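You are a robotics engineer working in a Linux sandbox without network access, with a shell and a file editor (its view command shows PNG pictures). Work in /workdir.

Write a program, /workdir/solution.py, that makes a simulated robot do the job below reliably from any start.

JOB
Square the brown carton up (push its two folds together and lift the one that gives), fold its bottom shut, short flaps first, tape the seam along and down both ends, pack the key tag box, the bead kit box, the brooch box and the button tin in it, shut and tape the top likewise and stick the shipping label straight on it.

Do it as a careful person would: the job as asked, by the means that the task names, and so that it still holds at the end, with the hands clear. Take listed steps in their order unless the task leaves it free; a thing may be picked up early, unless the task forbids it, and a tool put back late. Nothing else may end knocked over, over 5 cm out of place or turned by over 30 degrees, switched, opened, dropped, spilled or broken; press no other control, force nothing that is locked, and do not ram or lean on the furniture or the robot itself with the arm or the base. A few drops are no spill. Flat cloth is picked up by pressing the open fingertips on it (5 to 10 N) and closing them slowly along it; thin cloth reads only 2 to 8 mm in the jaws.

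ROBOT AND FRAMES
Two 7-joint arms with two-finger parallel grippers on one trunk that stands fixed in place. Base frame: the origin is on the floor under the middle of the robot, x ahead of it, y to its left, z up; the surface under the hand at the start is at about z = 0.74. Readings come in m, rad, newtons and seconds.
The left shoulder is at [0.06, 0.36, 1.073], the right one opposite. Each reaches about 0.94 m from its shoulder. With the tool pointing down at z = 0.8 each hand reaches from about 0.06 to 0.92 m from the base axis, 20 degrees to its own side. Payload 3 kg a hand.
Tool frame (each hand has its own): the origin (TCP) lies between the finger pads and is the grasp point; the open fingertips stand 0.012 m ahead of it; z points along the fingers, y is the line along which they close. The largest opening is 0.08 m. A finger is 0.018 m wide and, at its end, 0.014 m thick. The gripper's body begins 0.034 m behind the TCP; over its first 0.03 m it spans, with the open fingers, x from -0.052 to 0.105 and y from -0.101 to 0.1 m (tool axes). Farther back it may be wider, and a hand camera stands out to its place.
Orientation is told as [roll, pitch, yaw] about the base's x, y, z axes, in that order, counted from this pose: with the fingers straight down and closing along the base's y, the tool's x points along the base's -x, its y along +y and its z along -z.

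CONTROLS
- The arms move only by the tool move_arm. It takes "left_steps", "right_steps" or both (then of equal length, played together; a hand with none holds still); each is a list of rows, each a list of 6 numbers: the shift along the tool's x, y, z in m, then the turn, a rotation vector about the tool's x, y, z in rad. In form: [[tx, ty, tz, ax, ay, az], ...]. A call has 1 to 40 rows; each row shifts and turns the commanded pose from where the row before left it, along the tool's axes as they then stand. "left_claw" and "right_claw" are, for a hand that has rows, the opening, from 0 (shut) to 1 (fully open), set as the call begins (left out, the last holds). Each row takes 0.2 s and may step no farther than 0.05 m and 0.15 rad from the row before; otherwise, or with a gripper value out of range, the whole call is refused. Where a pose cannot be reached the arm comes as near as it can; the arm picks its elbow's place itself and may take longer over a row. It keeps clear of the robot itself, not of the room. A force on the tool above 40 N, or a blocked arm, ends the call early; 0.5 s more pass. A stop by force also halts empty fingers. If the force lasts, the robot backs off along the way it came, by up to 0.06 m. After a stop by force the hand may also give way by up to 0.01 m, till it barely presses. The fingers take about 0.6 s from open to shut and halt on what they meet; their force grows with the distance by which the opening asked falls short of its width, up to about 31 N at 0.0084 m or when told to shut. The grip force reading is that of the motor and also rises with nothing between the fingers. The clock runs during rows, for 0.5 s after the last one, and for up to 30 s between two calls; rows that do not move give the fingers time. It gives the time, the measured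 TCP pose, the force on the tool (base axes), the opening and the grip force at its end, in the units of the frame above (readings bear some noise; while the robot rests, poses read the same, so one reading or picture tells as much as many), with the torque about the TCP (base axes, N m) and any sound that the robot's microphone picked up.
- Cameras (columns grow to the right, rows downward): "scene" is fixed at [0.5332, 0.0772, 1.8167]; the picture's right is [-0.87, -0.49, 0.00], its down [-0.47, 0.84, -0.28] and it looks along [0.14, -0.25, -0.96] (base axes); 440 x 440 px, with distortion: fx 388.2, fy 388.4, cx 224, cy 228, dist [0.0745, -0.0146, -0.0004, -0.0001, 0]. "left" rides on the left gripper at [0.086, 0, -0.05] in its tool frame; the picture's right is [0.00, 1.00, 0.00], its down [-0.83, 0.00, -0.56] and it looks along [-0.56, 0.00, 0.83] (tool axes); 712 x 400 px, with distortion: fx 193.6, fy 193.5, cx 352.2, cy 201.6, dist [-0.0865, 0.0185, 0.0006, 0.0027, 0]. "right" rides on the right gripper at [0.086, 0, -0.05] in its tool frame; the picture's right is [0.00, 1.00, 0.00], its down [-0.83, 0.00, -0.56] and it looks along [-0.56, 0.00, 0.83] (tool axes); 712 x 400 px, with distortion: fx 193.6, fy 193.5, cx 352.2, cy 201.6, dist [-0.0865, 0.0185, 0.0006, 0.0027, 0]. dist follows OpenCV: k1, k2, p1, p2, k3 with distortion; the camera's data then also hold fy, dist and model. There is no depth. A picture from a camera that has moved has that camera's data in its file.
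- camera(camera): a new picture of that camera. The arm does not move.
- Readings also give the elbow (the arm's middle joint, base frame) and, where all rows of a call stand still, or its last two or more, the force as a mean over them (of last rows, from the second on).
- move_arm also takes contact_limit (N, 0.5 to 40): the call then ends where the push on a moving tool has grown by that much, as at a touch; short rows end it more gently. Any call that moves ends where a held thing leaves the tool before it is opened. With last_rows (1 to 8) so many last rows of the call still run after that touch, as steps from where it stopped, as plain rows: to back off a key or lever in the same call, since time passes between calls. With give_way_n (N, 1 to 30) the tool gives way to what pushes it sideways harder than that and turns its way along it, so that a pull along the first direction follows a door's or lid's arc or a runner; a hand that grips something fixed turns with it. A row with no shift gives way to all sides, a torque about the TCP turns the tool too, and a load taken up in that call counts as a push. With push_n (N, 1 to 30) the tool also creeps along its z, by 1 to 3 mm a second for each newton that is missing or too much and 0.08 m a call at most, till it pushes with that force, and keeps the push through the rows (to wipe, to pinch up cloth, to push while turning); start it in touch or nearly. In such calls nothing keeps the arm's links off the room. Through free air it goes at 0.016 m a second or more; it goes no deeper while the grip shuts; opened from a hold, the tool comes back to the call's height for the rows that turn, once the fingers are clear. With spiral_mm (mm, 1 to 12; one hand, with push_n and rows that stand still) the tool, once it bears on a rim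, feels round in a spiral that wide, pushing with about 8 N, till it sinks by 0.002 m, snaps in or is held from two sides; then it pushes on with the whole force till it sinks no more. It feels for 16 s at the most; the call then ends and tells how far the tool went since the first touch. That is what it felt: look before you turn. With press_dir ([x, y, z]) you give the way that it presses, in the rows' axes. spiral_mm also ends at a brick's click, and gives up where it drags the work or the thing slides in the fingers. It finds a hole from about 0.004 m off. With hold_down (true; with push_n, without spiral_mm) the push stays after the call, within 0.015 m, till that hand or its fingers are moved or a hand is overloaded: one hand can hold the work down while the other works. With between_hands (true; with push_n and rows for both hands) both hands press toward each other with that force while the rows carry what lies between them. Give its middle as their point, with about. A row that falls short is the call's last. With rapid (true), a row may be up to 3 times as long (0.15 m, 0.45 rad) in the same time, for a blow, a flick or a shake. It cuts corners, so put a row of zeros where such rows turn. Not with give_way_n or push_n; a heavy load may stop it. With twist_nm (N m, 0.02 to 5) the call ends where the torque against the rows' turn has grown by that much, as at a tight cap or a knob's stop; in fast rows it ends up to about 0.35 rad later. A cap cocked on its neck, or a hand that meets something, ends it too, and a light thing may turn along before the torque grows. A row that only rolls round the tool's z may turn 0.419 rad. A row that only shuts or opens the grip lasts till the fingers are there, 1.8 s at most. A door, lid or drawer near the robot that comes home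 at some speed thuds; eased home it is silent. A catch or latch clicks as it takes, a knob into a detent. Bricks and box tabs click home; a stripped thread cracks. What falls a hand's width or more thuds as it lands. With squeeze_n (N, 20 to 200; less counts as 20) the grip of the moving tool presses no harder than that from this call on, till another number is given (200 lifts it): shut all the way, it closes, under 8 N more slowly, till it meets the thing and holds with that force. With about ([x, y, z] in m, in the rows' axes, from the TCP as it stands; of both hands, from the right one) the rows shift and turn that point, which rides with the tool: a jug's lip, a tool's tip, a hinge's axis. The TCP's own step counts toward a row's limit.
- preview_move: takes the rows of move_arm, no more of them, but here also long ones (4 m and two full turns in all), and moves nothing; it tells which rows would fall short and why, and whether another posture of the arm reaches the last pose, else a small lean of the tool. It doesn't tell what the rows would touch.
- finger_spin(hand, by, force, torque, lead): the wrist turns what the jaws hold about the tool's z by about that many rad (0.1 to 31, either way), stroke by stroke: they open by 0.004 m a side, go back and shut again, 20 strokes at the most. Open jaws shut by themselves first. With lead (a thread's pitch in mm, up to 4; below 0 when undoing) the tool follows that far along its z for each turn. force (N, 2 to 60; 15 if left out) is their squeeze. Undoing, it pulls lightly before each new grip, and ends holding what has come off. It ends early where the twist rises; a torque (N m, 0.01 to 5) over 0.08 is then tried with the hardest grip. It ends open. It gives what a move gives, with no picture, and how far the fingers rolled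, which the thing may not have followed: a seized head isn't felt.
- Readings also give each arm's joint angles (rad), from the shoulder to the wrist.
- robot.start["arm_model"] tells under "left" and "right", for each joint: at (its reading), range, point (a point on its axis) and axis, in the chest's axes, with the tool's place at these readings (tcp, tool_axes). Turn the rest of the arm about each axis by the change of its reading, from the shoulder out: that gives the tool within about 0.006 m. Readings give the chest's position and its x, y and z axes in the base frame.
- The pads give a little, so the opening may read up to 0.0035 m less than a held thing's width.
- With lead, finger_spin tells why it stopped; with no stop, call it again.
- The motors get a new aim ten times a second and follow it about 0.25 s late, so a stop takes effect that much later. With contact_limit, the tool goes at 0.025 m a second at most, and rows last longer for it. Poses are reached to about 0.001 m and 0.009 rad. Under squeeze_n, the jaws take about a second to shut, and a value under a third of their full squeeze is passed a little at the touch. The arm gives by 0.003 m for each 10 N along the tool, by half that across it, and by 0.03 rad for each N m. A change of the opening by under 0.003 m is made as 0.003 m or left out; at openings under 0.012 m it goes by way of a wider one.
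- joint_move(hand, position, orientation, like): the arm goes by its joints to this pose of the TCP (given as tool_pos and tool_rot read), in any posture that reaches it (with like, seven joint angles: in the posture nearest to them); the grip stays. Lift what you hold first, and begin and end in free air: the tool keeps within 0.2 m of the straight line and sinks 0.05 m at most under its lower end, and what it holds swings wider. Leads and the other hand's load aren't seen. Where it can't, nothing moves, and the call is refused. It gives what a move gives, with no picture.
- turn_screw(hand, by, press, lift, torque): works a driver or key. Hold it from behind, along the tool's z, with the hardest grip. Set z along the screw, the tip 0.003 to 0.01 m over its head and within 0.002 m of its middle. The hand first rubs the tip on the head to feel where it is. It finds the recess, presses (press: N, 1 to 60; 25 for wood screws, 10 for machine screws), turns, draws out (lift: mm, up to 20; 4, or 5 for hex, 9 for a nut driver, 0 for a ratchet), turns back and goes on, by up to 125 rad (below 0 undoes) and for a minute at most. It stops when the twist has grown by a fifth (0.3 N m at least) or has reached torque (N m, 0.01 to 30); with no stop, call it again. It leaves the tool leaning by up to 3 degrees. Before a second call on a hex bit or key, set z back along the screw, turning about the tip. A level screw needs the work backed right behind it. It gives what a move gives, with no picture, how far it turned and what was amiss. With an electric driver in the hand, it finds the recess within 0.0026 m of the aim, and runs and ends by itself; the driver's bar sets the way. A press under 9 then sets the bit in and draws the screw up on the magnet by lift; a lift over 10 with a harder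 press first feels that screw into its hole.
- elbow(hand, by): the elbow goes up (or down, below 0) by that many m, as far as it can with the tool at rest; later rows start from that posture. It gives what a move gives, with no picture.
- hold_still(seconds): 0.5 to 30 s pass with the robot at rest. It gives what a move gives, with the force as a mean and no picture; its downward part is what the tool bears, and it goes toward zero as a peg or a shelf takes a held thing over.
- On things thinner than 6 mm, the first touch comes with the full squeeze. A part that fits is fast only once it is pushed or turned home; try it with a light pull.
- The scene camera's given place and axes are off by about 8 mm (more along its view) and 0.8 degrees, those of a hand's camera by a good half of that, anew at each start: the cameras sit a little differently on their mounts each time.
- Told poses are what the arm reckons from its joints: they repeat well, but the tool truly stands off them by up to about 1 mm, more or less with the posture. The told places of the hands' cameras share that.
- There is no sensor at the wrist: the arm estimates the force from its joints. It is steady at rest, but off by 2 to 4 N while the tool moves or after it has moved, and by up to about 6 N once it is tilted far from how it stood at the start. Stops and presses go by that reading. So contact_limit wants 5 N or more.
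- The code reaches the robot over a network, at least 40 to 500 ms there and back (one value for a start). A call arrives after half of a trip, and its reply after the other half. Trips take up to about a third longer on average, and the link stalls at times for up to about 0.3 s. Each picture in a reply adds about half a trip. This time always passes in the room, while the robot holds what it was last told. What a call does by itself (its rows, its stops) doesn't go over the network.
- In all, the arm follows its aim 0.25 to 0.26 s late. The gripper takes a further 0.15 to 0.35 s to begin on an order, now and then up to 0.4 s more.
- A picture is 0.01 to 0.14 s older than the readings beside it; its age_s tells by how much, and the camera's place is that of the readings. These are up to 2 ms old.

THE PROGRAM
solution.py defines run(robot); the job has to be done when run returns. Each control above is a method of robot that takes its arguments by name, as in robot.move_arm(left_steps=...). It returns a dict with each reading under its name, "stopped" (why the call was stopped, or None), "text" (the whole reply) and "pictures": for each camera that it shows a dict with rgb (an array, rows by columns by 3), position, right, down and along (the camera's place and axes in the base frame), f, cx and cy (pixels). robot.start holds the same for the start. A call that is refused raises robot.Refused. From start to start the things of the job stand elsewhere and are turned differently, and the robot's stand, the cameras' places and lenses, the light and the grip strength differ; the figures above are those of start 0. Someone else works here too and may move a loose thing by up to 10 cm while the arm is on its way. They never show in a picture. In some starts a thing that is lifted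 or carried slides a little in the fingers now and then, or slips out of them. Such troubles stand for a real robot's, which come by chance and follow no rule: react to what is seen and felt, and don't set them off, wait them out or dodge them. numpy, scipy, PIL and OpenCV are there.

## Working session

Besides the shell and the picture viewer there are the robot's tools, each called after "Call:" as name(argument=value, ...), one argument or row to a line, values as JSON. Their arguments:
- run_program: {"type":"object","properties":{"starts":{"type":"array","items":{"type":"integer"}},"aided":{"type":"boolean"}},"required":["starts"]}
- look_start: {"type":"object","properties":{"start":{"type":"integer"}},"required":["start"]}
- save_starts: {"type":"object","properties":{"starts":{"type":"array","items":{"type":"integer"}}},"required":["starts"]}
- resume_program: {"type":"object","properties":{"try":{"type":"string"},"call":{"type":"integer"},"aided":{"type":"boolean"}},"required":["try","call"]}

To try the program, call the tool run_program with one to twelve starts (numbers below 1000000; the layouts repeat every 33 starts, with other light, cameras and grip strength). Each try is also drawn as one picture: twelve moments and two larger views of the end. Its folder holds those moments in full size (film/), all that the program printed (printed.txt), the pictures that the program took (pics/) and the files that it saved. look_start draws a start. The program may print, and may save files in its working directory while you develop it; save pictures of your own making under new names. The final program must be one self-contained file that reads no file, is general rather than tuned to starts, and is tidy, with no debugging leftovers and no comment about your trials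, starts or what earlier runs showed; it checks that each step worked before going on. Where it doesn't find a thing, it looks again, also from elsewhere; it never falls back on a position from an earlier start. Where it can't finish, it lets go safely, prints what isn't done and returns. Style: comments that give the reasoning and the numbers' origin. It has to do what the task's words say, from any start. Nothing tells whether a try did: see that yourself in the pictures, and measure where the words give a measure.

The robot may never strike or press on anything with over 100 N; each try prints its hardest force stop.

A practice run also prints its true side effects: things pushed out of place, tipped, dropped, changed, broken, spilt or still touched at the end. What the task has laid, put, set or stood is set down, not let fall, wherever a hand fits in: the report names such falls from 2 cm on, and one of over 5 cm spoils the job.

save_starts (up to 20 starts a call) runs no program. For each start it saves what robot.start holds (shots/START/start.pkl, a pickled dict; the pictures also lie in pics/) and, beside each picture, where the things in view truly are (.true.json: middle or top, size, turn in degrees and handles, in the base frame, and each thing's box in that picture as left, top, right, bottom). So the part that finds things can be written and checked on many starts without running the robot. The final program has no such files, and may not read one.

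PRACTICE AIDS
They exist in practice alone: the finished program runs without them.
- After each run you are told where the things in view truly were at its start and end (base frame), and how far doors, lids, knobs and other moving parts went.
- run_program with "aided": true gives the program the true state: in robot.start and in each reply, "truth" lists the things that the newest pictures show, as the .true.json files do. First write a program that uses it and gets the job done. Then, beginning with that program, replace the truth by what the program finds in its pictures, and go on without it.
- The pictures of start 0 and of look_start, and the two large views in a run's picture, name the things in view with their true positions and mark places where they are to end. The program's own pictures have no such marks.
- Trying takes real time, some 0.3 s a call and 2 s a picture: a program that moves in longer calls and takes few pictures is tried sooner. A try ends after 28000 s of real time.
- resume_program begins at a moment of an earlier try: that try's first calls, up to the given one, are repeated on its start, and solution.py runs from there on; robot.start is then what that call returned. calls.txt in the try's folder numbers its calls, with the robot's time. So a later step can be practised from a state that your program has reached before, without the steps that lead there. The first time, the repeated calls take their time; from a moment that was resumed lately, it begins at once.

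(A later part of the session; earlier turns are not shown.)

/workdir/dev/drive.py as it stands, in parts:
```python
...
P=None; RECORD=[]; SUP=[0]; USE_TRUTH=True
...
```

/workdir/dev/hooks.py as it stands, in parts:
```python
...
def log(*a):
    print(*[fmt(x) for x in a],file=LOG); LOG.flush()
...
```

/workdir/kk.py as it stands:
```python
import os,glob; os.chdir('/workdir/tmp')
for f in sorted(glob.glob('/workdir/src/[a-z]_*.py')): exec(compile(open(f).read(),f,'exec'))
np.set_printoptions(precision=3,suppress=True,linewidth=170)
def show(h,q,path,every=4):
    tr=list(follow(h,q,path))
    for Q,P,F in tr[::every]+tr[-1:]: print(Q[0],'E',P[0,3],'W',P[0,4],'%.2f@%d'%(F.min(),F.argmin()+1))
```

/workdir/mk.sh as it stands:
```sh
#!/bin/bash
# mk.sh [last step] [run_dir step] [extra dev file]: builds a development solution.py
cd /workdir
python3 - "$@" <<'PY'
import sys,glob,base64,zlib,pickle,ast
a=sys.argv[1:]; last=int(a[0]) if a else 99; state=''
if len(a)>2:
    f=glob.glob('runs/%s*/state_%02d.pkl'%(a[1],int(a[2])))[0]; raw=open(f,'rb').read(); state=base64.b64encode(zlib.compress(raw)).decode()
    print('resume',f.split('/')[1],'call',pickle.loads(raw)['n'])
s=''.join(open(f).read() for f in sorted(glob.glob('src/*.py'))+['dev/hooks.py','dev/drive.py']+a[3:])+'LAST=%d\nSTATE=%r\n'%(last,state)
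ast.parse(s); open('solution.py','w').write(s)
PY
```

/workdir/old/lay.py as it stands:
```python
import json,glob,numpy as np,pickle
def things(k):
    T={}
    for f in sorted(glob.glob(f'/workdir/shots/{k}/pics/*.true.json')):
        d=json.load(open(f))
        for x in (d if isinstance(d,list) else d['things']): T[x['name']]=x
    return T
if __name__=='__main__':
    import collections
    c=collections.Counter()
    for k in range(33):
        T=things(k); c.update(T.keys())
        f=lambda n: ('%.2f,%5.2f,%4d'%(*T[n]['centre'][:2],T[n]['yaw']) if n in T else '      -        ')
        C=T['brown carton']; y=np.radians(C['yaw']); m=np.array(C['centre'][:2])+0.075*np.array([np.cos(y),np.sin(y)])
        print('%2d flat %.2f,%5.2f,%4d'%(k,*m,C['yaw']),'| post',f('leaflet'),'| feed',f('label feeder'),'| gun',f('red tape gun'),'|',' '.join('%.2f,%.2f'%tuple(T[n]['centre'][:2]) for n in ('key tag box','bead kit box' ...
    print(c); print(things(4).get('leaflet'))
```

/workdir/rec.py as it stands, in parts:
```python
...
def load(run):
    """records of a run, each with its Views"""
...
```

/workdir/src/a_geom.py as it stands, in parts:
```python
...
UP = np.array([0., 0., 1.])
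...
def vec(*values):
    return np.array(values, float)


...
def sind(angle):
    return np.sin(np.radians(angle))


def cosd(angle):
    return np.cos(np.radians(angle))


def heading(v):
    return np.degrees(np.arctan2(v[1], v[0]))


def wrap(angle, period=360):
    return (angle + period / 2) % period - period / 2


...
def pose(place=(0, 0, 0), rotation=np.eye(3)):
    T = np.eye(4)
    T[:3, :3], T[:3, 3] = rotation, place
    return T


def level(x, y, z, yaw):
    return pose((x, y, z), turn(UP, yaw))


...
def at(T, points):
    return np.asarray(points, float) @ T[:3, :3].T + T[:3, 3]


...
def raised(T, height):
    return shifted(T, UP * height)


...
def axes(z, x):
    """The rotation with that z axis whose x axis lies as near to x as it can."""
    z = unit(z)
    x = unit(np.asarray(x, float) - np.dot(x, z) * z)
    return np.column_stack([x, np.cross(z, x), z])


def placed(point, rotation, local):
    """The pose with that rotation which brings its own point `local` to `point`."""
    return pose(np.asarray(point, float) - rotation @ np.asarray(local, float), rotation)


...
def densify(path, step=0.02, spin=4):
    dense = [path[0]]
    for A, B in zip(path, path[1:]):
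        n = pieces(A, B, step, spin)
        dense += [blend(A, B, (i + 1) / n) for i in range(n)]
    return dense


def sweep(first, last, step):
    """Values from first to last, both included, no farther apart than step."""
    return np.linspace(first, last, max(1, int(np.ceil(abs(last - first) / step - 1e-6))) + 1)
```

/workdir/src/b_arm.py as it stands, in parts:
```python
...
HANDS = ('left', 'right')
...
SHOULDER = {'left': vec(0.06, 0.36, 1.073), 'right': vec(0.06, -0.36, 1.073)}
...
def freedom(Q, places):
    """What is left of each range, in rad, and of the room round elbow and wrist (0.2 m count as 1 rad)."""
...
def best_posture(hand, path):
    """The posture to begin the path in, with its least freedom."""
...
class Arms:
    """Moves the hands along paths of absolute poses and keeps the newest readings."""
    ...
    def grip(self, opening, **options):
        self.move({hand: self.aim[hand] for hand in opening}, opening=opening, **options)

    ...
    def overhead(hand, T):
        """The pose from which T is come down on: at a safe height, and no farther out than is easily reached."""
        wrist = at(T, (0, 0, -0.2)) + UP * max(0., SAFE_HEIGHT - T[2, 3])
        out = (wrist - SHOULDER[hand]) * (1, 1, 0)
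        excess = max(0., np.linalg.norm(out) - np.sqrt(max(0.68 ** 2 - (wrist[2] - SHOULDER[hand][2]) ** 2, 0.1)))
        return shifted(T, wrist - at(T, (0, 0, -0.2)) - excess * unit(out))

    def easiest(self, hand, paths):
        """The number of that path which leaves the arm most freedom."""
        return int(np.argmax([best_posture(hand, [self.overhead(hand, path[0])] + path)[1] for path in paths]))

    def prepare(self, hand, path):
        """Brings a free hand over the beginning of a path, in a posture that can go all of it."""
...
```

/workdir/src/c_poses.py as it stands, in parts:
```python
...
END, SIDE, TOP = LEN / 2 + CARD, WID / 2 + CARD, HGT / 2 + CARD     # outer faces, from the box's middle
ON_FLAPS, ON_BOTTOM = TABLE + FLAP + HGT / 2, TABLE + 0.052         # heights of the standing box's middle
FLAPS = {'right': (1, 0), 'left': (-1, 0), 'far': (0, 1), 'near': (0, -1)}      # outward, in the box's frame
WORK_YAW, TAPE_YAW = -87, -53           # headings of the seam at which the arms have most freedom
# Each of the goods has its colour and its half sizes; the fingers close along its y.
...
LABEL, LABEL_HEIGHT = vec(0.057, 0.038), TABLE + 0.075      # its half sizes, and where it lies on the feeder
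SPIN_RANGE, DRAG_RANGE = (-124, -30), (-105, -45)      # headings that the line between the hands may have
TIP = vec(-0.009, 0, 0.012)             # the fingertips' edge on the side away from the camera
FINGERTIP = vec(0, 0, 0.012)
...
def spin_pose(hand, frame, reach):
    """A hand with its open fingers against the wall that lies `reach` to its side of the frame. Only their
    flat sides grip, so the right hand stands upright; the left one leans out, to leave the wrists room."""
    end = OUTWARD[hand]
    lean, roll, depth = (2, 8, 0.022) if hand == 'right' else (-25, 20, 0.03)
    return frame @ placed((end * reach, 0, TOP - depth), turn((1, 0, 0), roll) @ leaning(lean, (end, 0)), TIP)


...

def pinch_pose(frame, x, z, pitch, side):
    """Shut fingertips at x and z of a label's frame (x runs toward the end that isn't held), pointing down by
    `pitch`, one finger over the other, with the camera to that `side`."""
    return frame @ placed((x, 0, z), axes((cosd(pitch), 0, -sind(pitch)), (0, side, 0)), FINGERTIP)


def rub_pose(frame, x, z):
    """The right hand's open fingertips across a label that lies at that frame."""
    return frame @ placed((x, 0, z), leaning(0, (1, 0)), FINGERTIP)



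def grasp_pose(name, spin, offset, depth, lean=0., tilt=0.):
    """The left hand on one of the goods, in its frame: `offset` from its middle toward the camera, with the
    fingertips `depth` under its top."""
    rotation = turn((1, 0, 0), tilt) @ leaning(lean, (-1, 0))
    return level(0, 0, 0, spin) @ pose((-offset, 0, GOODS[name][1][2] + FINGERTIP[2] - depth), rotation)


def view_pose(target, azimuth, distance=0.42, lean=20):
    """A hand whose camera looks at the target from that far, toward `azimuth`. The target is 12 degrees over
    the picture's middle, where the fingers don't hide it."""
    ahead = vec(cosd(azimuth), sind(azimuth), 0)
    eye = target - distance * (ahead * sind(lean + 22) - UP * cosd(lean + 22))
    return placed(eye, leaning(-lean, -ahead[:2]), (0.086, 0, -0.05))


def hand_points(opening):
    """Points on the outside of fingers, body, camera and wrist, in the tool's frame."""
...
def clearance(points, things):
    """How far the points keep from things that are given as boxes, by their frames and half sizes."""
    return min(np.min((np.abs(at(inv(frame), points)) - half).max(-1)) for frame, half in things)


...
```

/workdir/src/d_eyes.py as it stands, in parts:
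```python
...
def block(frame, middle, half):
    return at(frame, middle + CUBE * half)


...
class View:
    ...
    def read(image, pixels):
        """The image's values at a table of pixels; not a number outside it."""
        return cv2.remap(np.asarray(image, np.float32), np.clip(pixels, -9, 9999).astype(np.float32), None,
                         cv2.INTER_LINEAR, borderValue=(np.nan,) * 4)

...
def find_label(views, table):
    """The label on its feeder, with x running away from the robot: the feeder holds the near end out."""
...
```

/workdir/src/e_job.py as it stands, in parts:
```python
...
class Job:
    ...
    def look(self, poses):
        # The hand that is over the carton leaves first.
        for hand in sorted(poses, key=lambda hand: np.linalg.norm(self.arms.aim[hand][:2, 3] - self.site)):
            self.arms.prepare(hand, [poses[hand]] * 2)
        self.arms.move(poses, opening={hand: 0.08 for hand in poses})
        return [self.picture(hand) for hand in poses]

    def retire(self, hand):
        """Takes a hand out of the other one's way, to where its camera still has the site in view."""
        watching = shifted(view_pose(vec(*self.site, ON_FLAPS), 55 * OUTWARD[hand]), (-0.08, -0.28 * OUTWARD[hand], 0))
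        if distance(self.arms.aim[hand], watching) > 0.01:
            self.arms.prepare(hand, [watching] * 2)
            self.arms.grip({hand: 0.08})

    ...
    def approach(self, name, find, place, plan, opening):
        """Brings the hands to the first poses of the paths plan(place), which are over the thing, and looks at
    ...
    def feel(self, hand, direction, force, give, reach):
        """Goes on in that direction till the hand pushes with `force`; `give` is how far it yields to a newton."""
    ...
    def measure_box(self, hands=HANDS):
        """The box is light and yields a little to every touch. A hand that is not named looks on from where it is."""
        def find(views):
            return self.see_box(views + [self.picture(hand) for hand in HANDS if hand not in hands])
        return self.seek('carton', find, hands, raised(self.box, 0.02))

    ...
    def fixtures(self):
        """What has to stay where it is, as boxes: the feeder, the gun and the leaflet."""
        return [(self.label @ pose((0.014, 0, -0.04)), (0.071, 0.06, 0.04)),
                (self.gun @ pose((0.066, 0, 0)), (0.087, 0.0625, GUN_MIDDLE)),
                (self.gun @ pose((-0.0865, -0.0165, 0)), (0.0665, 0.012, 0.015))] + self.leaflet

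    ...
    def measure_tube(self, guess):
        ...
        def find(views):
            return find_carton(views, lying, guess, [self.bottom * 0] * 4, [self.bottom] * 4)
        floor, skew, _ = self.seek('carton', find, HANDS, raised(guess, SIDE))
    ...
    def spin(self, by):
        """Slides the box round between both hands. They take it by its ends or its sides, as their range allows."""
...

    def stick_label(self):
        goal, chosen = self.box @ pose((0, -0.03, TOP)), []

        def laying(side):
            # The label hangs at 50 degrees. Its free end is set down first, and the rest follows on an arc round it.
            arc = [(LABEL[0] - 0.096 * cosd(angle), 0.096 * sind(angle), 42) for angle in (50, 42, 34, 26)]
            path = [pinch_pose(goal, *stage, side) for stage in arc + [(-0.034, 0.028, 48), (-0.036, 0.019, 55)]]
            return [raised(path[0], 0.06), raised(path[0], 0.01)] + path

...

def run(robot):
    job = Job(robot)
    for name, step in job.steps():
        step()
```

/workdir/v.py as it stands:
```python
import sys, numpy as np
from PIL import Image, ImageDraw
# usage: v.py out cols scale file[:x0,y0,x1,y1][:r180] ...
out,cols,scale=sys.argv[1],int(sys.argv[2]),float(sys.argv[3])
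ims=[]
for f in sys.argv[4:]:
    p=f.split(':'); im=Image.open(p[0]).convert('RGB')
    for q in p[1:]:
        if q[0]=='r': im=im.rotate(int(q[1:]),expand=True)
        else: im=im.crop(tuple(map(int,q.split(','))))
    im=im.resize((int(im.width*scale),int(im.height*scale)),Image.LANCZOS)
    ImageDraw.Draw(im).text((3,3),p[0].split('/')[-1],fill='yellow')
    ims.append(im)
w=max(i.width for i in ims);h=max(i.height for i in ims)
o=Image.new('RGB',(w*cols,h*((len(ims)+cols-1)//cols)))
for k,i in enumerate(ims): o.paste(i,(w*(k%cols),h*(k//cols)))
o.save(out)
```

View /workdir/tmp/a.png

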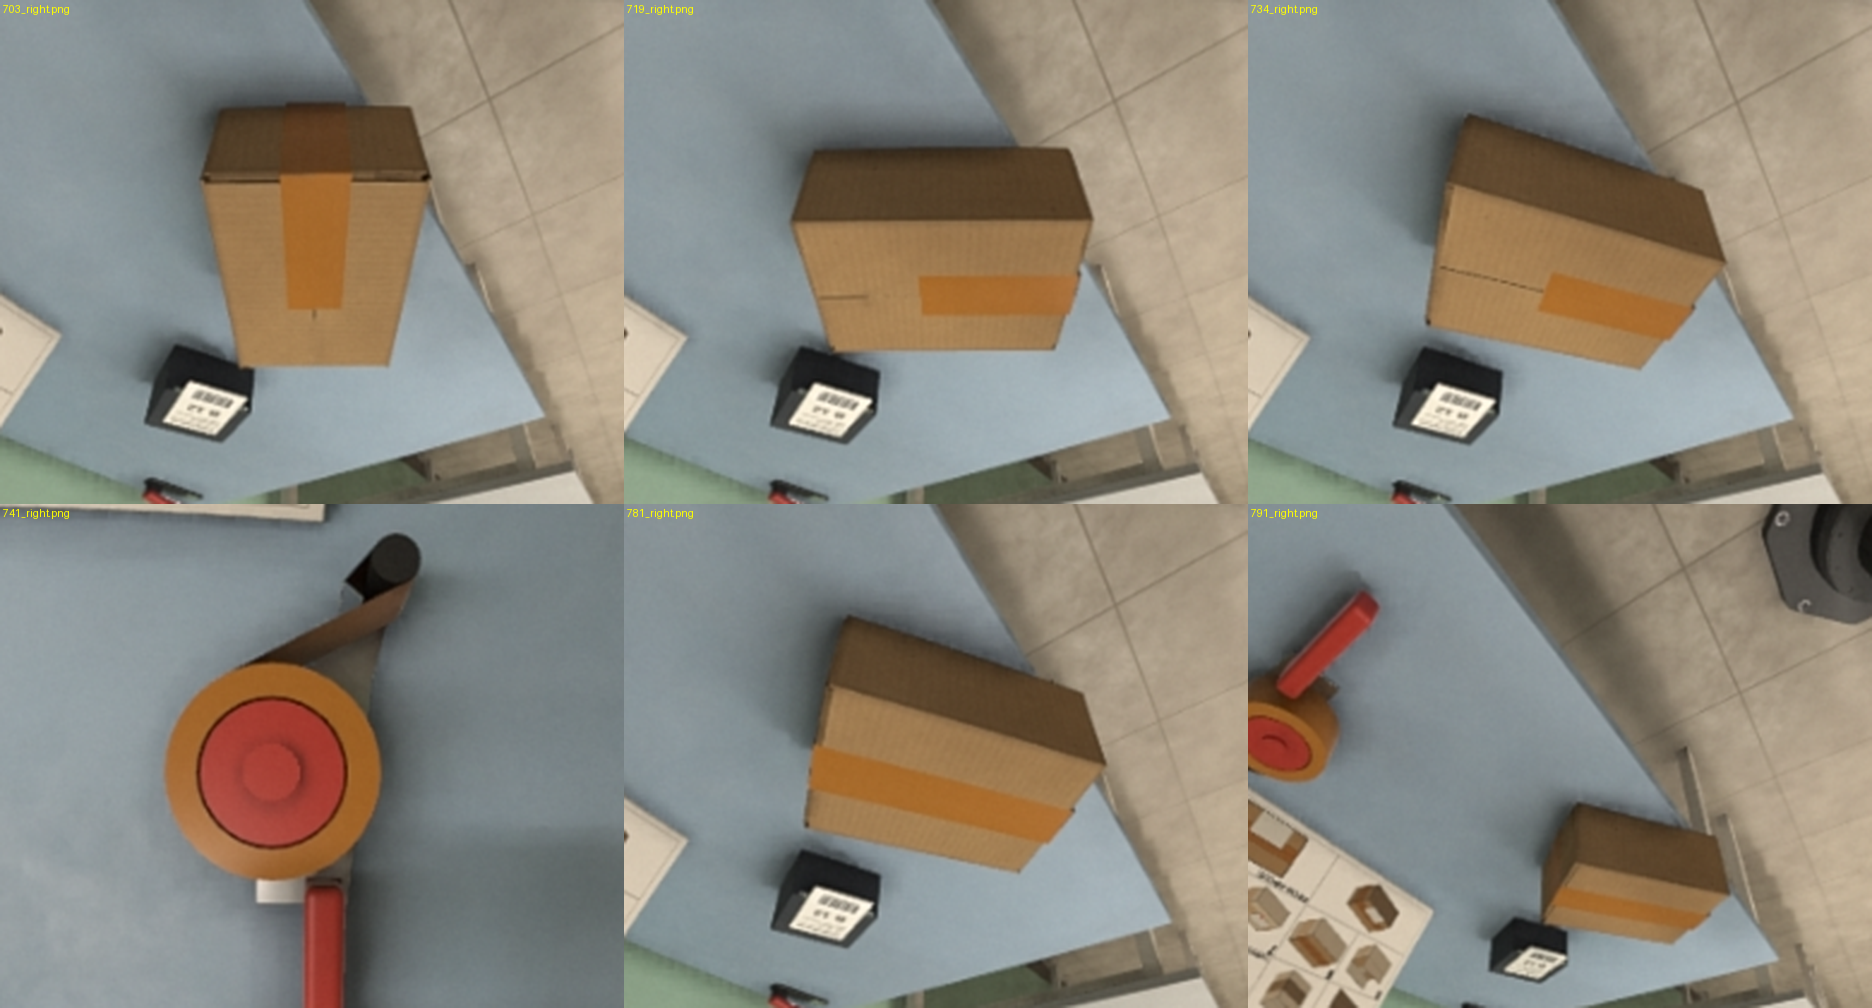

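View /workdir/runs/102_start0/film.png

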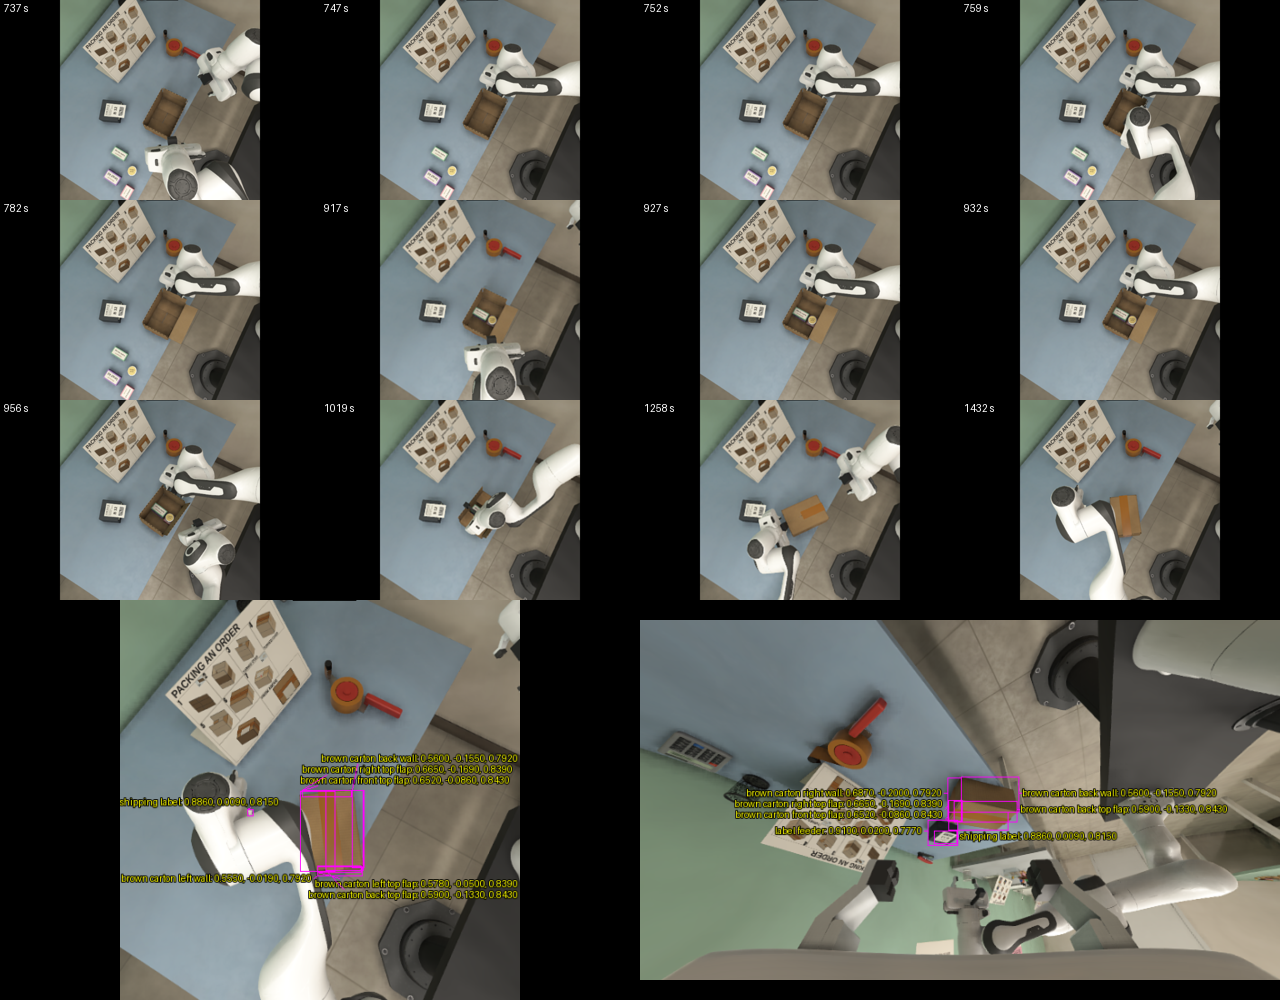

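```bash
cd /workdir && cat lay.py | head -30; cat > tmp/k9.py <<'E'
exec(open('/workdir/col.py').read())
import json
def truth(s):
    T={}
    for f in glob.glob('/workdir/shots/%d/pics/*.true.json'%s):
        d=json.load(open(f)); d=d if isinstance(d,list) else d.get('things',d)
        for t in d: T[t['name']]=t
    return T
if __name__=='__main__':
  for s in range(33):
    T=truth(s); t=T.get('shipping label')
    if t: print(s,t['centre'],round(wrap(t['yaw']+90)),'dL %.2f'%np.linalg.norm(np.array(t['centre'][:2])-SHOULDER['left'][:2]),'dR %.2f'%np.linalg.norm(np.array(t['centre'][:2])-SHOULDER['right'][:2]),{k:v for k,v in t.items() if k not in('centre','yaw','name','box')} if s==0 else '')
    else: print(s,'unseen')
E
python3 tmp/k9.py
```

```text
import json,pickle,sys,numpy as np,cv2
def truth(i):
    T={}
    for c in ('scene','left','right'):
        for t in json.load(open(f'/workdir/shots/{i}/pics/000_{c}.true.json'))['things']: T[t['name'].replace('brown carton ','')]=t
    return T
def carton(T):
    if 'brown carton' in T: t=T['brown carton']; return np.array(t['centre'][:2]),t['yaw']
    t=T['inside']; y=t['yaw']; a=np.radians(y); return np.array(t['top'][:2])+0.045*np.array([-np.sin(a),np.cos(a)]),y
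def rect(c,yaw,x0,x1,y0,y1):
    a=np.radians(yaw); R=np.array([[np.cos(a),-np.sin(a)],[np.sin(a),np.cos(a)]])
    return np.array([(x0,y0),(x1,y0),(x1,y1),(x0,y1)])@R.T+np.array(c[:2])
if __name__=='__main__':
    exec(open('/workdir/kt.py').read())
    ims=[]; res=0.0046
    for i in range(33):
        T=truth(i)
        v=loadview(f'shots/{i}/pics/000_scene.png')
        im=v.plan(pose((0,0,TABLE),Rz(-90)),(-0.42,0.78),(0.3,1.15),res)[::-1].copy(); H=im.shape[0]
        px=lambda P:np.c_[(-P[:,1]+0.42)/res,H-1-(P[:,0]-0.3)/res].round().astype(np.int32)
        c,y=carton(T); cv2.polylines(im,[px(rect(c,y,-0.111,0.261,-0.1255,0.1255))],1,(255,160,0),1)
        for n in ('key tag box','bead kit box','brooch box','button tin','label feeder'):
            if n in T:
                t=T[n]; s=t['size']; cv2.polylines(im,[px(rect(t['centre'],t['yaw'],-s[0]/2,s[0]/2,-s[1]/2,s[1]/2))],1,(255,255,255) if 'feed' in n else (0,255,0),1)
        if 'red tape gun' in T:
            t=T['red tape gun']; cv2.polylines(im,[px(rect(t['centre'],t['yaw'],-0.153,-0.02,-0.03,-0.004)),px(rect(t['centre'],t['yaw'],-0.02,0.153,-0.062,0.062))],1,(255,0,0),1)
        else: print('no gun',i)
        for x in (0.4,0.6,0.8,1.0): im[int(H-1-(x-0.3)/res),::4]=255
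        for y in (-0.6,-0.4,-0.2,0,0.2): im[::4,int((-y+0.42)/res)]=255 if y else (255,255,0)
        cv2.putText(im,str(i),(3,16),0,0.6,(255,0,0),2); ims.append(im)
0 [0.886, 0.009, 0.815] 25 dL 0.90 dR 0.90 {'size': [0.076, 0.114, 0.0], 'tilt': 0, 'foot_top_z': [0.814, 0.816]}
1 [0.86, 0.084, 0.815] 4 dL 0.85 dR 0.91 
2 [0.852, 0.069, 0.815] -20 dL 0.84 dR 0.90 
3 [0.782, 0.137, 0.815] -10 dL 0.76 dR 0.88 
4 [0.746, 0.017, 0.815] -15 dL 0.77 dR 0.78 
5 [0.882, 0.167, 0.815] -14 dL 0.84 dR 0.98 
6 [0.805, 0.056, 0.815] 15 dL 0.80 dR 0.85 
7 [0.689, 0.215, 0.815] -27 dL 0.65 dR 0.85 
8 [0.762, 0.05, 0.815] 28 dL 0.77 dR 0.81 
9 [0.781, 0.131, 0.815] -4 dL 0.76 dR 0.87 
10 [0.814, 0.008, 0.815] 14 dL 0.83 dR 0.84 
11 [0.7, 0.172, 0.815] -16 dL 0.67 dR 0.83 
12 [0.849, 0.174, 0.815] -32 dL 0.81 dR 0.95 
13 [0.76, 0.04, 0.815] 0 dL 0.77 dR 0.81 
14 [0.775, 0.07, 0.815] 37 dL 0.77 dR 0.83 
15 [0.835, 0.037, 0.815] -27 dL 0.84 dR 0.87 
16 [0.816, 0.067, 0.815] 32 dL 0.81 dR 0.87 
17 [0.657, 0.158, 0.815] 27 dL 0.63 dR 0.79 
18 [0.76, 0.14, 0.815] 0 dL 0.73 dR 0.86 
19 [0.82, -0.062, 0.815] 19 dL 0.87 dR 0.82 
20 [0.76, 0.09, 0.815] 0 dL 0.75 dR 0.83 
21 [0.875, 0.167, 0.815] 15 dL 0.84 dR 0.97 
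22 [0.803, -0.114, 0.815] 2 dL 0.88 dR 0.78 
23 [0.687, 0.12, 0.815] 16 dL 0.67 dR 0.79 
24 [0.858, 0.01, 0.815] 19 dL 0.87 dR 0.88 
25 [0.86, -0.01, 0.815] 0 dL 0.88 dR 0.87 
26 [0.845, -0.038, 0.815] -8 dL 0.88 dR 0.85 
27 [0.734, 0.165, 0.815] -19 dL 0.70 dR 0.85 
28 [0.855, 0.085, 0.815] -29 dL 0.84 dR 0.91 
29 [0.767, 0.078, 0.815] -6 dL 0.76 dR 0.83 
30 [0.802, 0.032, 0.815] -25 dL 0.81 dR 0.84 
31 [0.772, 0.032, 0.815] -28 dL 0.78 dR 0.81 
32 [0.768, 0.139, 0.815] 15 dL 0.74 dR 0.87 
```

View /workdir/start0/pics/000_scene.png

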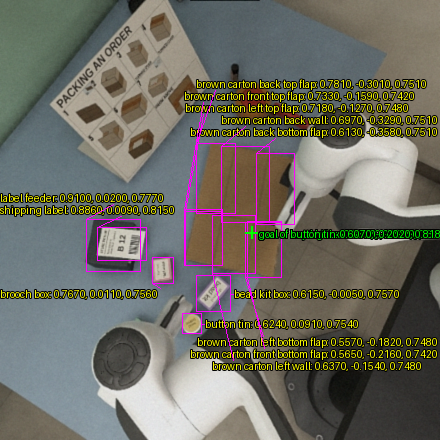

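```bash
cd /workdir && ls runs/096_start0/pics/*.png | head -16 | sed 's/.*\///' | tr '\n' ' '; python3 v.py tmp/a.png 2 5 start0/pics/000_scene.png:50,0,220,185 runs/102_start0/pics/789_scene.png:50,0,220,185; cat > tmp/k10.py <<'E'
exec(open('/workdir/tmp/k9.py').read().split("if __name__")[0])
def laying(goal,side):
    arc = [(LABEL[0] - 0.096 * cosd(angle), 0.096 * sind(angle), 42) for angle in (50, 42, 34, 26)]
    path = [pinch_pose(goal, *stage, side) for stage in arc + [(-0.034, 0.028, 48), (-0.036, 0.019, 55)]]
    return [raised(path[0], 0.06), raised(path[0], 0.01)] + path
def peeling(label, side):
    return [pinch_pose(label, x, z, 42, side) for x, z in ((-0.09,0.13),(-0.09, 0.05), (-0.06, 0.013), (-0.038, 0.01), (-0.035, 0.02), (-0.02, 0.06), (-0.02, 0.14))]
for s in (0,2,7,14,17,19,22,25,28):
    t=truth(s)['shipping label']; L=level(*t['centre'],wrap(t['yaw']+90)); out=[]
    for site in ((0.62,-0.11),(0.54,-0.1)):
      for yaw in (-53,-35,-87):
        goal=level(*site,ON_BOTTOM,yaw)@pose((0,-0.03,TOP))
        for side in (1,-1):
            p=peeling(L,side)+laying(goal,side); out.append(best_posture('left',[Arms.overhead('left',p[0])]+p)[1])
    print(s,np.round(out,2))
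E
python3 tmp/k10.py
```

```text
000_left.png 000_right.png 000_scene.png 005_left.png 006_right.png 013_left.png 014_right.png 020_left.png 021_right.png 027_left.png 043_left.png 058_left.png 073_left.png 091_left.png 092_right.png 101_left.png 0 [-0.28 -0.44 -0.63 -0.63 -0.13 -1.43 -0.83 -0.83 -0.61 -0.61 -0.39 -1.23]
2 [0.19 0.19 0.6  0.19 0.4  0.46 0.08 0.05 0.6  0.09 0.51 0.4 ]
7 [0.36 0.2  0.36 0.16 0.31 0.42 0.36 0.08 0.36 0.16 0.36 0.38]
14 [ 0.21 -0.39  0.6   0.23  0.03 -0.4   0.27 -0.2   0.51  0.34  0.14 -0.02]
17 [ 0.1  -0.26  0.55  0.23 -0.03 -0.38  0.15 -0.    0.55  0.47  0.05 -0.05]
19 [ 0.33 -0.32  0.38  0.25  0.33 -1.43  0.19 -0.1   0.11  0.17  0.33 -1.23]
22 [ 0.22 -0.37  0.42  0.05  0.06 -1.43  0.22 -0.16  0.31  0.16  0.19 -1.23]
25 [ 0.34  0.03  0.57  0.24  0.35 -0.03  0.34  0.04  0.57  0.24  0.34 -0.11]
28 [0.3  0.2  0.58 0.19 0.36 0.64 0.3  0.05 0.58 0.09 0.52 0.58]
```

View /workdir/tmp/a.png

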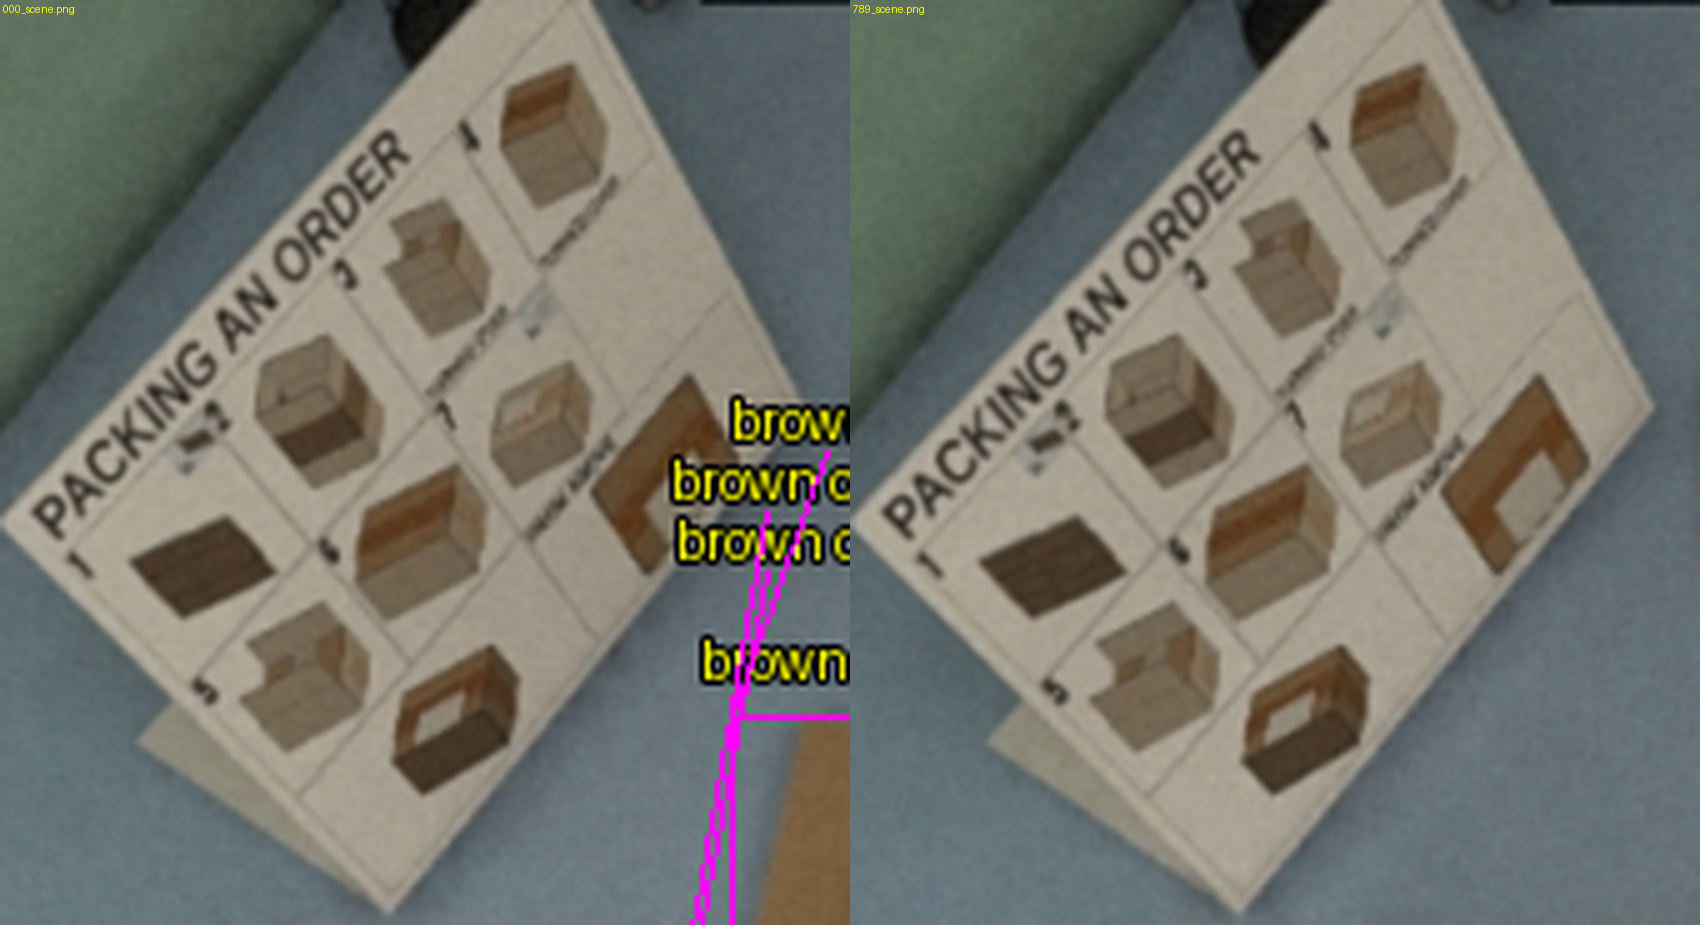

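```bash
cd /workdir && cat > tmp/k10.py <<'E'
exec(open('/workdir/tmp/k9.py').read().split("if __name__")[0])
def pp(frame,x,z,pitch,side,slant):
    ahead=vec(cosd(pitch),0,-sind(pitch)); across=vec(0,1,0)
    return frame@placed((x,0,z),axes(ahead*cosd(slant)+across*sind(slant),side*across),FINGERTIP)
def laying(goal,*how):
    arc = [(LABEL[0] - 0.096 * cosd(angle), 0.096 * sind(angle), 42) for angle in (50, 42, 34, 26)]
    path = [pp(goal, *stage, *how) for stage in arc + [(-0.034, 0.028, 48), (-0.036, 0.019, 55),(-0.15,0.1,55)]]
    return [raised(path[0], 0.06), raised(path[0], 0.01)] + path
def peeling(label, *how):
    return [pp(label, x, z, 42, *how) for x, z in ((-0.09,0.13),(-0.09, 0.05), (-0.06, 0.013), (-0.038, 0.01), (-0.035, 0.02), (-0.02, 0.06), (-0.02, 0.14))]
for s in (0,2,7,14,17,19,22,24,28):
    t=truth(s)['shipping label']; L=level(*t['centre'],wrap(t['yaw']+90))
    for site,yaw in (((0.62,-0.11),-53),((0.62,-0.11),-35),((0.56,-0.22),-35),((0.54,0.05),-35)):
        goal=level(*site,ON_BOTTOM,yaw)@pose((0,-0.033,TOP)); out=[]
        for side in (1,-1):
          for slant in (-25,-12,0,12):
            p=peeling(L,side,slant)+laying(goal,side,slant); out.append(best_posture('left',[Arms.overhead('left',p[0])]+p)[1])
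        R=[rub_pose(goal, 0.16, 0.06), rub_pose(goal, 0.04, 0), rub_pose(goal, -0.05, 0)]
        print(s,site,yaw,np.round(out,2),'rub %.2f'%best_posture('right',[Arms.overhead('right',R[0])]+R)[1])
E
time python3 tmp/k10.py
```

```text
0 (0.62, -0.11) -53 [  0.07   0.13  -0.29 -33.65   0.04  -0.62  -0.43 -40.44] rub 0.90
0 (0.62, -0.11) -35 [  0.15   0.14  -0.64 -33.65  -0.08  -0.01  -0.63 -40.44] rub 0.86
0 (0.56, -0.22) -35 [  0.22   0.21   0.02 -33.65   0.08   0.19   0.01 -40.44] rub 0.62
0 (0.54, 0.05) -35 [  0.15   0.05  -1.65 -33.65  -0.37  -0.18  -1.65 -40.44] rub 0.90
2 (0.62, -0.11) -53 [0.48 0.3  0.17 0.46 0.7  0.5  0.17 0.13] rub 0.90
2 (0.62, -0.11) -35 [0.27 0.34 0.51 0.66 0.3  0.16 0.19 0.  ] rub 0.86
2 (0.56, -0.22) -35 [ 0.22  0.44  0.54  0.41  0.22  0.22 -0.19  0.  ] rub 0.62
2 (0.54, 0.05) -35 [ 0.11 -0.08  0.08  0.25  0.24  0.26 -0.13  0.  ] rub 0.90
7 (0.62, -0.11) -53 [ 0.51  0.2   0.36  0.28  0.51  0.37  0.16 -0.09] rub 0.90
7 (0.62, -0.11) -35 [ 0.27  0.2   0.36  0.28  0.37  0.16  0.16 -0.23] rub 0.86
7 (0.56, -0.22) -35 [ 0.27  0.2   0.36  0.28  0.22  0.15  0.16 -0.28] rub 0.62
7 (0.54, 0.05) -35 [ 0.22  0.2   0.23  0.21  0.24  0.28 -0.38 -0.2 ] rub 0.90
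14 (0.62, -0.11) -53 [ 0.25  0.15  0.21  0.61 -0.19 -0.19 -0.39  0.07] rub 0.90
14 (0.62, -0.11) -35 [ 0.38  0.2   0.6   0.57  0.06 -0.14  0.21  0.34] rub 0.86
14 (0.56, -0.22) -35 [ 0.4   0.2   0.55  0.41 -0.1   0.02  0.3   0.36] rub 0.62
14 (0.54, 0.05) -35 [ 0.22  0.22  0.19  0.25 -0.36 -0.16  0.02  0.25] rub 0.90
17 (0.62, -0.11) -53 [ 0.18  0.16  0.1   0.24 -0.2  -0.28 -0.29  0.04] rub 0.90
17 (0.62, -0.11) -35 [ 0.23  0.33  0.33  0.29 -0.23  0.03  0.23  0.23] rub 0.86
17 (0.56, -0.22) -35 [ 0.32  0.46  0.45  0.41 -0.08  0.15  0.3   0.23] rub 0.62
17 (0.54, 0.05) -35 [ 0.23  0.22  0.18  0.16 -0.24 -0.16 -0.02  0.1 ] rub 0.90
19 (0.62, -0.11) -53 [ 0.06  0.08  0.33 -2.19 -0.94 -0.62 -0.32 -2.17] rub 0.90
19 (0.62, -0.11) -35 [ 0.17  0.12  0.33 -2.55 -0.37 -0.02  0.25 -2.53] rub 0.86
19 (0.56, -0.22) -35 [ 0.2   0.12  0.42 -1.24 -0.    0.19  0.31 -1.22] rub 0.62
19 (0.54, 0.05) -35 [ 0.17  0.12 -0.03 -6.32 -0.04 -0.04 -0.04 -6.29] rub 0.90
22 (0.62, -0.11) -53 [ 0.06  0.4   0.22  0.12 -0.1  -0.37 -0.36 -0.21] rub 0.90
22 (0.62, -0.11) -35 [ 0.11  0.4   0.42 -0.04 -0.16 -0.03  0.05 -0.07] rub 0.86
22 (0.56, -0.22) -35 [0.22 0.47 0.51 0.32 0.22 0.18 0.26 0.27] rub 0.62
22 (0.54, 0.05) -35 [ 0.11  0.05  0.2  -0.18 -0.08 -0.01  0.06 -0.16] rub 0.90
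24 (0.62, -0.11) -53 [ 0.21  0.32  0.21 -0.05  0.05 -0.57 -0.37 -0.21] rub 0.90
24 (0.62, -0.11) -35 [ 0.35  0.32  0.49 -0.2   0.05 -0.07  0.18 -0.18] rub 0.86
24 (0.56, -0.22) -35 [0.35 0.39 0.49 0.2  0.22 0.09 0.27 0.21] rub 0.62
24 (0.54, 0.05) -35 [ 0.07  0.25  0.16 -0.9  -0.03 -0.08  0.05 -0.9 ] rub 0.90
28 (0.62, -0.11) -53 [0.48 0.36 0.3  0.5  0.7  0.4  0.19 0.13] rub 0.90
28 (0.62, -0.11) -35 [ 0.27  0.31  0.48  0.67  0.27  0.16  0.19 -0.21] rub 0.86
28 (0.56, -0.22) -35 [ 0.22  0.31  0.5   0.41  0.22  0.22 -0.19 -0.5 ] rub 0.62
28 (0.54, 0.05) -35 [ 0.11 -0.08  0.22  0.25  0.24  0.27 -0.13 -0.12] rub 0.90
real	0m10.110s
user	0m10.190s
sys	0m0.080s
```

```bash
cd /workdir && python3 - <<'E'
p='src/c_poses.py'; s=open(p).read()
a=s.index("def pinch_pose"); b=s.index("def rub_pose")
s=s[:a]+'''def pinch_pose(frame, x, z, pitch, slant):
    """Shut fingertips, one over the other, at x and z of a label's frame (x runs toward the end that isn't held).
    Their pads slope down by `pitch`. Turning them in their own plane, by `slant`, doesn't bend the label."""
    ahead = vec(cosd(pitch), 0, -sind(pitch)) * cosd(slant) + (0, sind(slant), 0)
    return frame @ placed((x, 0, z), axes(ahead, (0, 1, 0)), FINGERTIP)


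def peel_path(label, slant):
    """The lower finger goes under the end that the feeder holds out; from the fourth pose on the label is drawn up.
    The pitch lets the hand's body clear the table."""
    return [pinch_pose(label, x, z, 42, slant) for x, z in (
        (-0.09, 0.13), (-0.09, 0.05), (-0.06, 0.013), (-0.038, 0.01), (-0.035, 0.02), (-0.02, 0.06), (-0.02, 0.14))]


def lay_path(goal, slant):
    """The label hangs at 50 degrees. Its free end is set down first, and the rest follows on an arc round it.
    The last two poses take the fingers away."""
    arc = [(LABEL[0] - 0.096 * cosd(angle), 0.096 * sind(angle), 42) for angle in (50, 42, 34, 26)]
    path = [pinch_pose(goal, *stage, slant)
            for stage in arc + [(-0.034, 0.028, 48), (-0.036, 0.019, 55), (-0.07, 0.02, 55), (-0.15, 0.1, 55)]]
    return [raised(path[0], 0.06), raised(path[0], 0.01)] + path


'''+s[b:]
s=s.replace("WORK_YAW, TAPE_YAW = -87, -53           # headings of the seam at which the arms have most freedom",
"WORK_YAW, TAPE_YAW, LABEL_YAW = -87, -53, -38       # headings of the seam at which the arms have most freedom")
s=s.replace("SPIN_RANGE, DRAG","LABEL_GOAL, SLANTS = pose((0, -0.034, TOP)), (0, -12, 12, -25)      # on one long flap, as the leaflet shows it\nSPIN_RANGE, DRAG")
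s=s.replace("\n\n\n\ndef grasp_pose","\n\n\ndef grasp_pose")
open(p,'w').write(s)
p='src/e_job.py'; s=open(p).read()
a=s.index("    def stick_label(self):"); b=s.index("\n\ndef run(robot)")
s=s[:a]+'''    def clear_feeder(self):
        """Turns the box for the label, and slides it out of the way of the hand that takes that off the feeder."""
        needed = np.vstack([at(T, hand_points(0.05)) for slant in SLANTS for T in peel_path(self.label, slant)[:4]])

        def drawback(site):
            box = level(*site, ON_BOTTOM, LABEL_YAW)
            moved = np.vstack([block(T, 0, (END, SIDE, TOP)) for T in densify([self.box, box])]
                              + [at(spin_pose(hand, box, END + 0.01), hand_points(0.06)) for hand in HANDS])
            lack = (self.front + 0.095 - site[0], 0.015 - clearance(needed, [(box, (END, SIDE, TOP))]),
                    0.012 - clearance(moved, self.fixtures()))
            return 10 * np.maximum(lack, 0).sum() + np.linalg.norm(site - (0.59, -0.15))
        self.site = min((vec(x, y) for x in sweep(0.5, 0.66, 0.02) for y in sweep(-0.28, 0.06, 0.02)), key=drawback)
        self.spin(LABEL_YAW - heading(self.box[:3, 0]))

    def stick_label(self):
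        self.clear_feeder()
        goal, chosen = self.box @ LABEL_GOAL, []

        def plan(label):
            paths = [peel_path(label, slant) + lay_path(goal, slant) for slant in SLANTS]
            best = self.arms.easiest('left', paths, enough=0.3)
            chosen.append(SLANTS[best])
            return {'left': paths[best]}
        self.retire('right')
        self.label = self.approach('label', lambda views: find_label(views, self.table), self.label, plan, 0.08)
        move, peel, lay = self.arms.move, peel_path(self.label, chosen[-1]), lay_path(goal, chosen[-1])
        move({'left': peel[:2]}, opening={'left': 0.05}, step=0.02)
        move({'left': peel[2:4]}, step=0.006)
        self.arms.grip({'left': 0}, squeeze_n=200)
        move({'left': peel[4:]}, step=0.006)
        self.arms.prepare('right', [rub_pose(goal, 0.16, 0.06), rub_pose(goal, 0.04, 0), rub_pose(goal, -0.05, 0)])
        move({'right': rub_pose(goal, 0.16, 0.06)}, opening={'right': 0.04})
        move({'left': lay[:2]}, step=0.02)
        move({'left': lay[2:-2]}, step=0.005)
        move({'right': [rub_pose(goal, 0.04, 0.03), rub_pose(goal, 0.04, 0.005)]}, step=0.012)
        height = 0.005 - self.feel('right', -UP, 7, 0.0004, 0.02)
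        self.arms.grip({'left': 0.012})
        move({'left': lay[-2]}, step=0.004)
        move({'left': lay[-1]}, step=0.015)
        self.retire('left')
        move({'right': [rub_pose(goal, 0.04, 0.012)] + [rub_pose(goal, x, z) for x in sweep(0.02, -0.048, 0.018)
                                                        for z in (0.012, height, height, 0.012)]}, step=0.006)
        self.retire('right')
'''+s[b:]
s=s.replace("[self.bottom * 0] * 4","[0] * 4")
open(p,'w').write(s)
p='src/b_arm.py'; s=open(p).read()
s=s.replace('''    def easiest(self, hand, paths):
        """The number of that path which leaves the arm most freedom."""
        return int(np.argmax([best_posture(hand, [self.overhead(hand, path[0])] + path)[1] for path in paths]))''',
'''    def easiest(self, hand, paths, enough=9):
        """The number of the first path that leaves the arm enough freedom, or of the one that leaves it most."""
        return int(np.argmax([min(best_posture(hand, [self.overhead(hand, path[0])] + path)[1], enough)
                              for path in paths]))''')
open(p,'w').write(s)
E
cat > dev/q2.py <<'E'
def labline(tag):
    for c in ('left','right'): P.camera(camera=c)
    t=P.truth.get('shipping label'); log('  LABEL#%d'%P.n,tag,{k:t[k] for k in ('centre','yaw','tilt','foot_top_z')} if t else None)
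_sl=Job.stick_label
def stick_label(self):
    m=self.arms.move
    def move(paths,**k):
        try: return m(paths,**k)
        finally:
            if k.get('step',1)<=0.02 and len(paths)==1: labline('')
    self.arms.move=move
    _sl(self); self.arms.move=m
    self.measure_box(); labline('end')
    for by in (-50,):
        self.spin(by)
    self.look({'right':view_pose(at(self.box,(END,0,0)),90,0.22,35),'left':view_pose(at(self.box,(-END,0,0)),-90,0.22,35)})
Job.stick_label=stick_label
E
./mk.sh 10 102_start0 10 dev/q2.py
```

```text
resume 102_start0 call 721
```

Call:
resume_program(
  try="102_start0",
  call=721,
  aided=true,
)

```text
start 0: the program ran to its end; ended at 1474 s after 39 calls; force stops 0; side effects: none; picture: runs/103_start0/film.png
truly, at the start (base frame, m): brown carton middle [0.649, -0.188, 0.742], turned -71.0 degrees; key tag box middle [0.736, 0.196, 0.754], turned 87.0 degrees; brown carton inside top [0.607, -0.202, 0.818], turned -71.0 degrees; bead kit box middle [0.615, -0.005, 0.757], turned 81.0 degrees; brooch box middle [0.767, 0.011, 0.756], turned -52.0 degrees; button tin middle [0.624, 0.091, 0.754], turned 59.0 degrees; shipping label middle [0.886, 0.009, 0.815], turned -65.0 degrees; brown carton left bottom flap middle [0.557, -0.182, 0.748], turned to 0.0 degrees (shut 90.0, open 0.0); brown carton front bottom flap middle [0.565, -0.216, 0.742], turned to 0.0 degrees (shut 90.0, open 0.0); brown carton back bottom flap middle [0.613, -0.358, 0.751], turned to 0.0 degrees (shut 90.0, open 0.0); brown carton left wall middle [0.637, -0.154, 0.748], turned to 2.0 degrees (shut 90.0, open 0.0); brown carton back wall middle [0.697, -0.329, 0.751], turned to 178.0 degrees (shut 90.0, open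 0.0); brown carton left top flap middle [0.718, -0.127, 0.748], turned to 0.0 degrees (shut 90.0, open 0.0); brown carton front top flap middle [0.733, -0.159, 0.742], turned to 0.0 degrees (shut 90.0, open 0.0); brown carton back top flap middle [0.781, -0.301, 0.751], turned to 0.0 degrees (shut 90.0, open 0.0); label feeder middle [0.91, 0.02, 0.777], turned -65.0 degrees
truly, at the end (base frame, m): brown carton middle [0.68, -0.108, 0.792], turned -42.0 degrees; shipping label middle [0.887, 0.009, 0.815], turned -65.0 degrees; brown carton right top flap middle [0.685, -0.215, 0.839], turned to 90.0 degrees (shut 90.0, open 0.0); brown carton right wall middle [0.714, -0.241, 0.792], turned to 89.4 degrees (shut 90.0, open 0.0); brown carton front top flap middle [0.655, -0.137, 0.843], turned to 90.3 degrees (shut 90.0, open 0.0); brown carton back top flap middle [0.605, -0.196, 0.843], turned to 90.3 degrees (shut 90.0, open 0.0); brown carton left top flap middle [0.575, -0.117, 0.839], turned to 90.0 degrees (shut 90.0, open 0.0); brown carton back wall middle [0.58, -0.224, 0.792], turned to 90.6 degrees (shut 90.0, open 0.0); brown carton left wall middle [0.546, -0.092, 0.792], turned to 89.4 degrees (shut 90.0, open 0.0); red tape gun middle [0.774, -0.559, 0.769], turned 1.0 degrees; leaflet middle [1.076, -0.374, 0.873], turned -95.0 degrees; label feeder middle [0.91, 0.02, 0.777], turned -65.0 degrees
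truly, parts that move: brown carton left bottom flap turns from 90 (shut) to 0 (open) degrees: 0 at the start, 0 to 89.9 on the way, 89.7 at the end; brown carton front bottom flap turns from 90 (shut) to 0 (open) degrees: 0 at the start, 0 to 90.2 on the way, 90 at the end; brown carton back bottom flap turns from 90 (shut) to 0 (open) degrees: 0 at the start, 0 to 90.2 on the way, 90 at the end; brown carton left wall turns from 90 (shut) to 0 (open) degrees: 2 at the start, 2 to 89.6 on the way, 89.4 at the end; brown carton back wall turns from 90 (shut) to 0 (open) degrees: 178 at the start, 90.4 to 178 on the way, 90.6 at the end; brown carton left top flap turns from 90 (shut) to 0 (open) degrees: 0 at the start, -1 to 142.9 on the way, 90 at the end; brown carton front top flap turns from 90 (shut) to 0 (open) degrees: 0 at the start, -125.9 to 90.4 on the way, 90.3 at the end; brown carton back top flap turns from 90 (shut) to 0 (open) degrees: 0 at the start, -0.5 to 90.4 on the way, 90.3 at the end
FAILED labelling Trouble('the left hand fell short')
```

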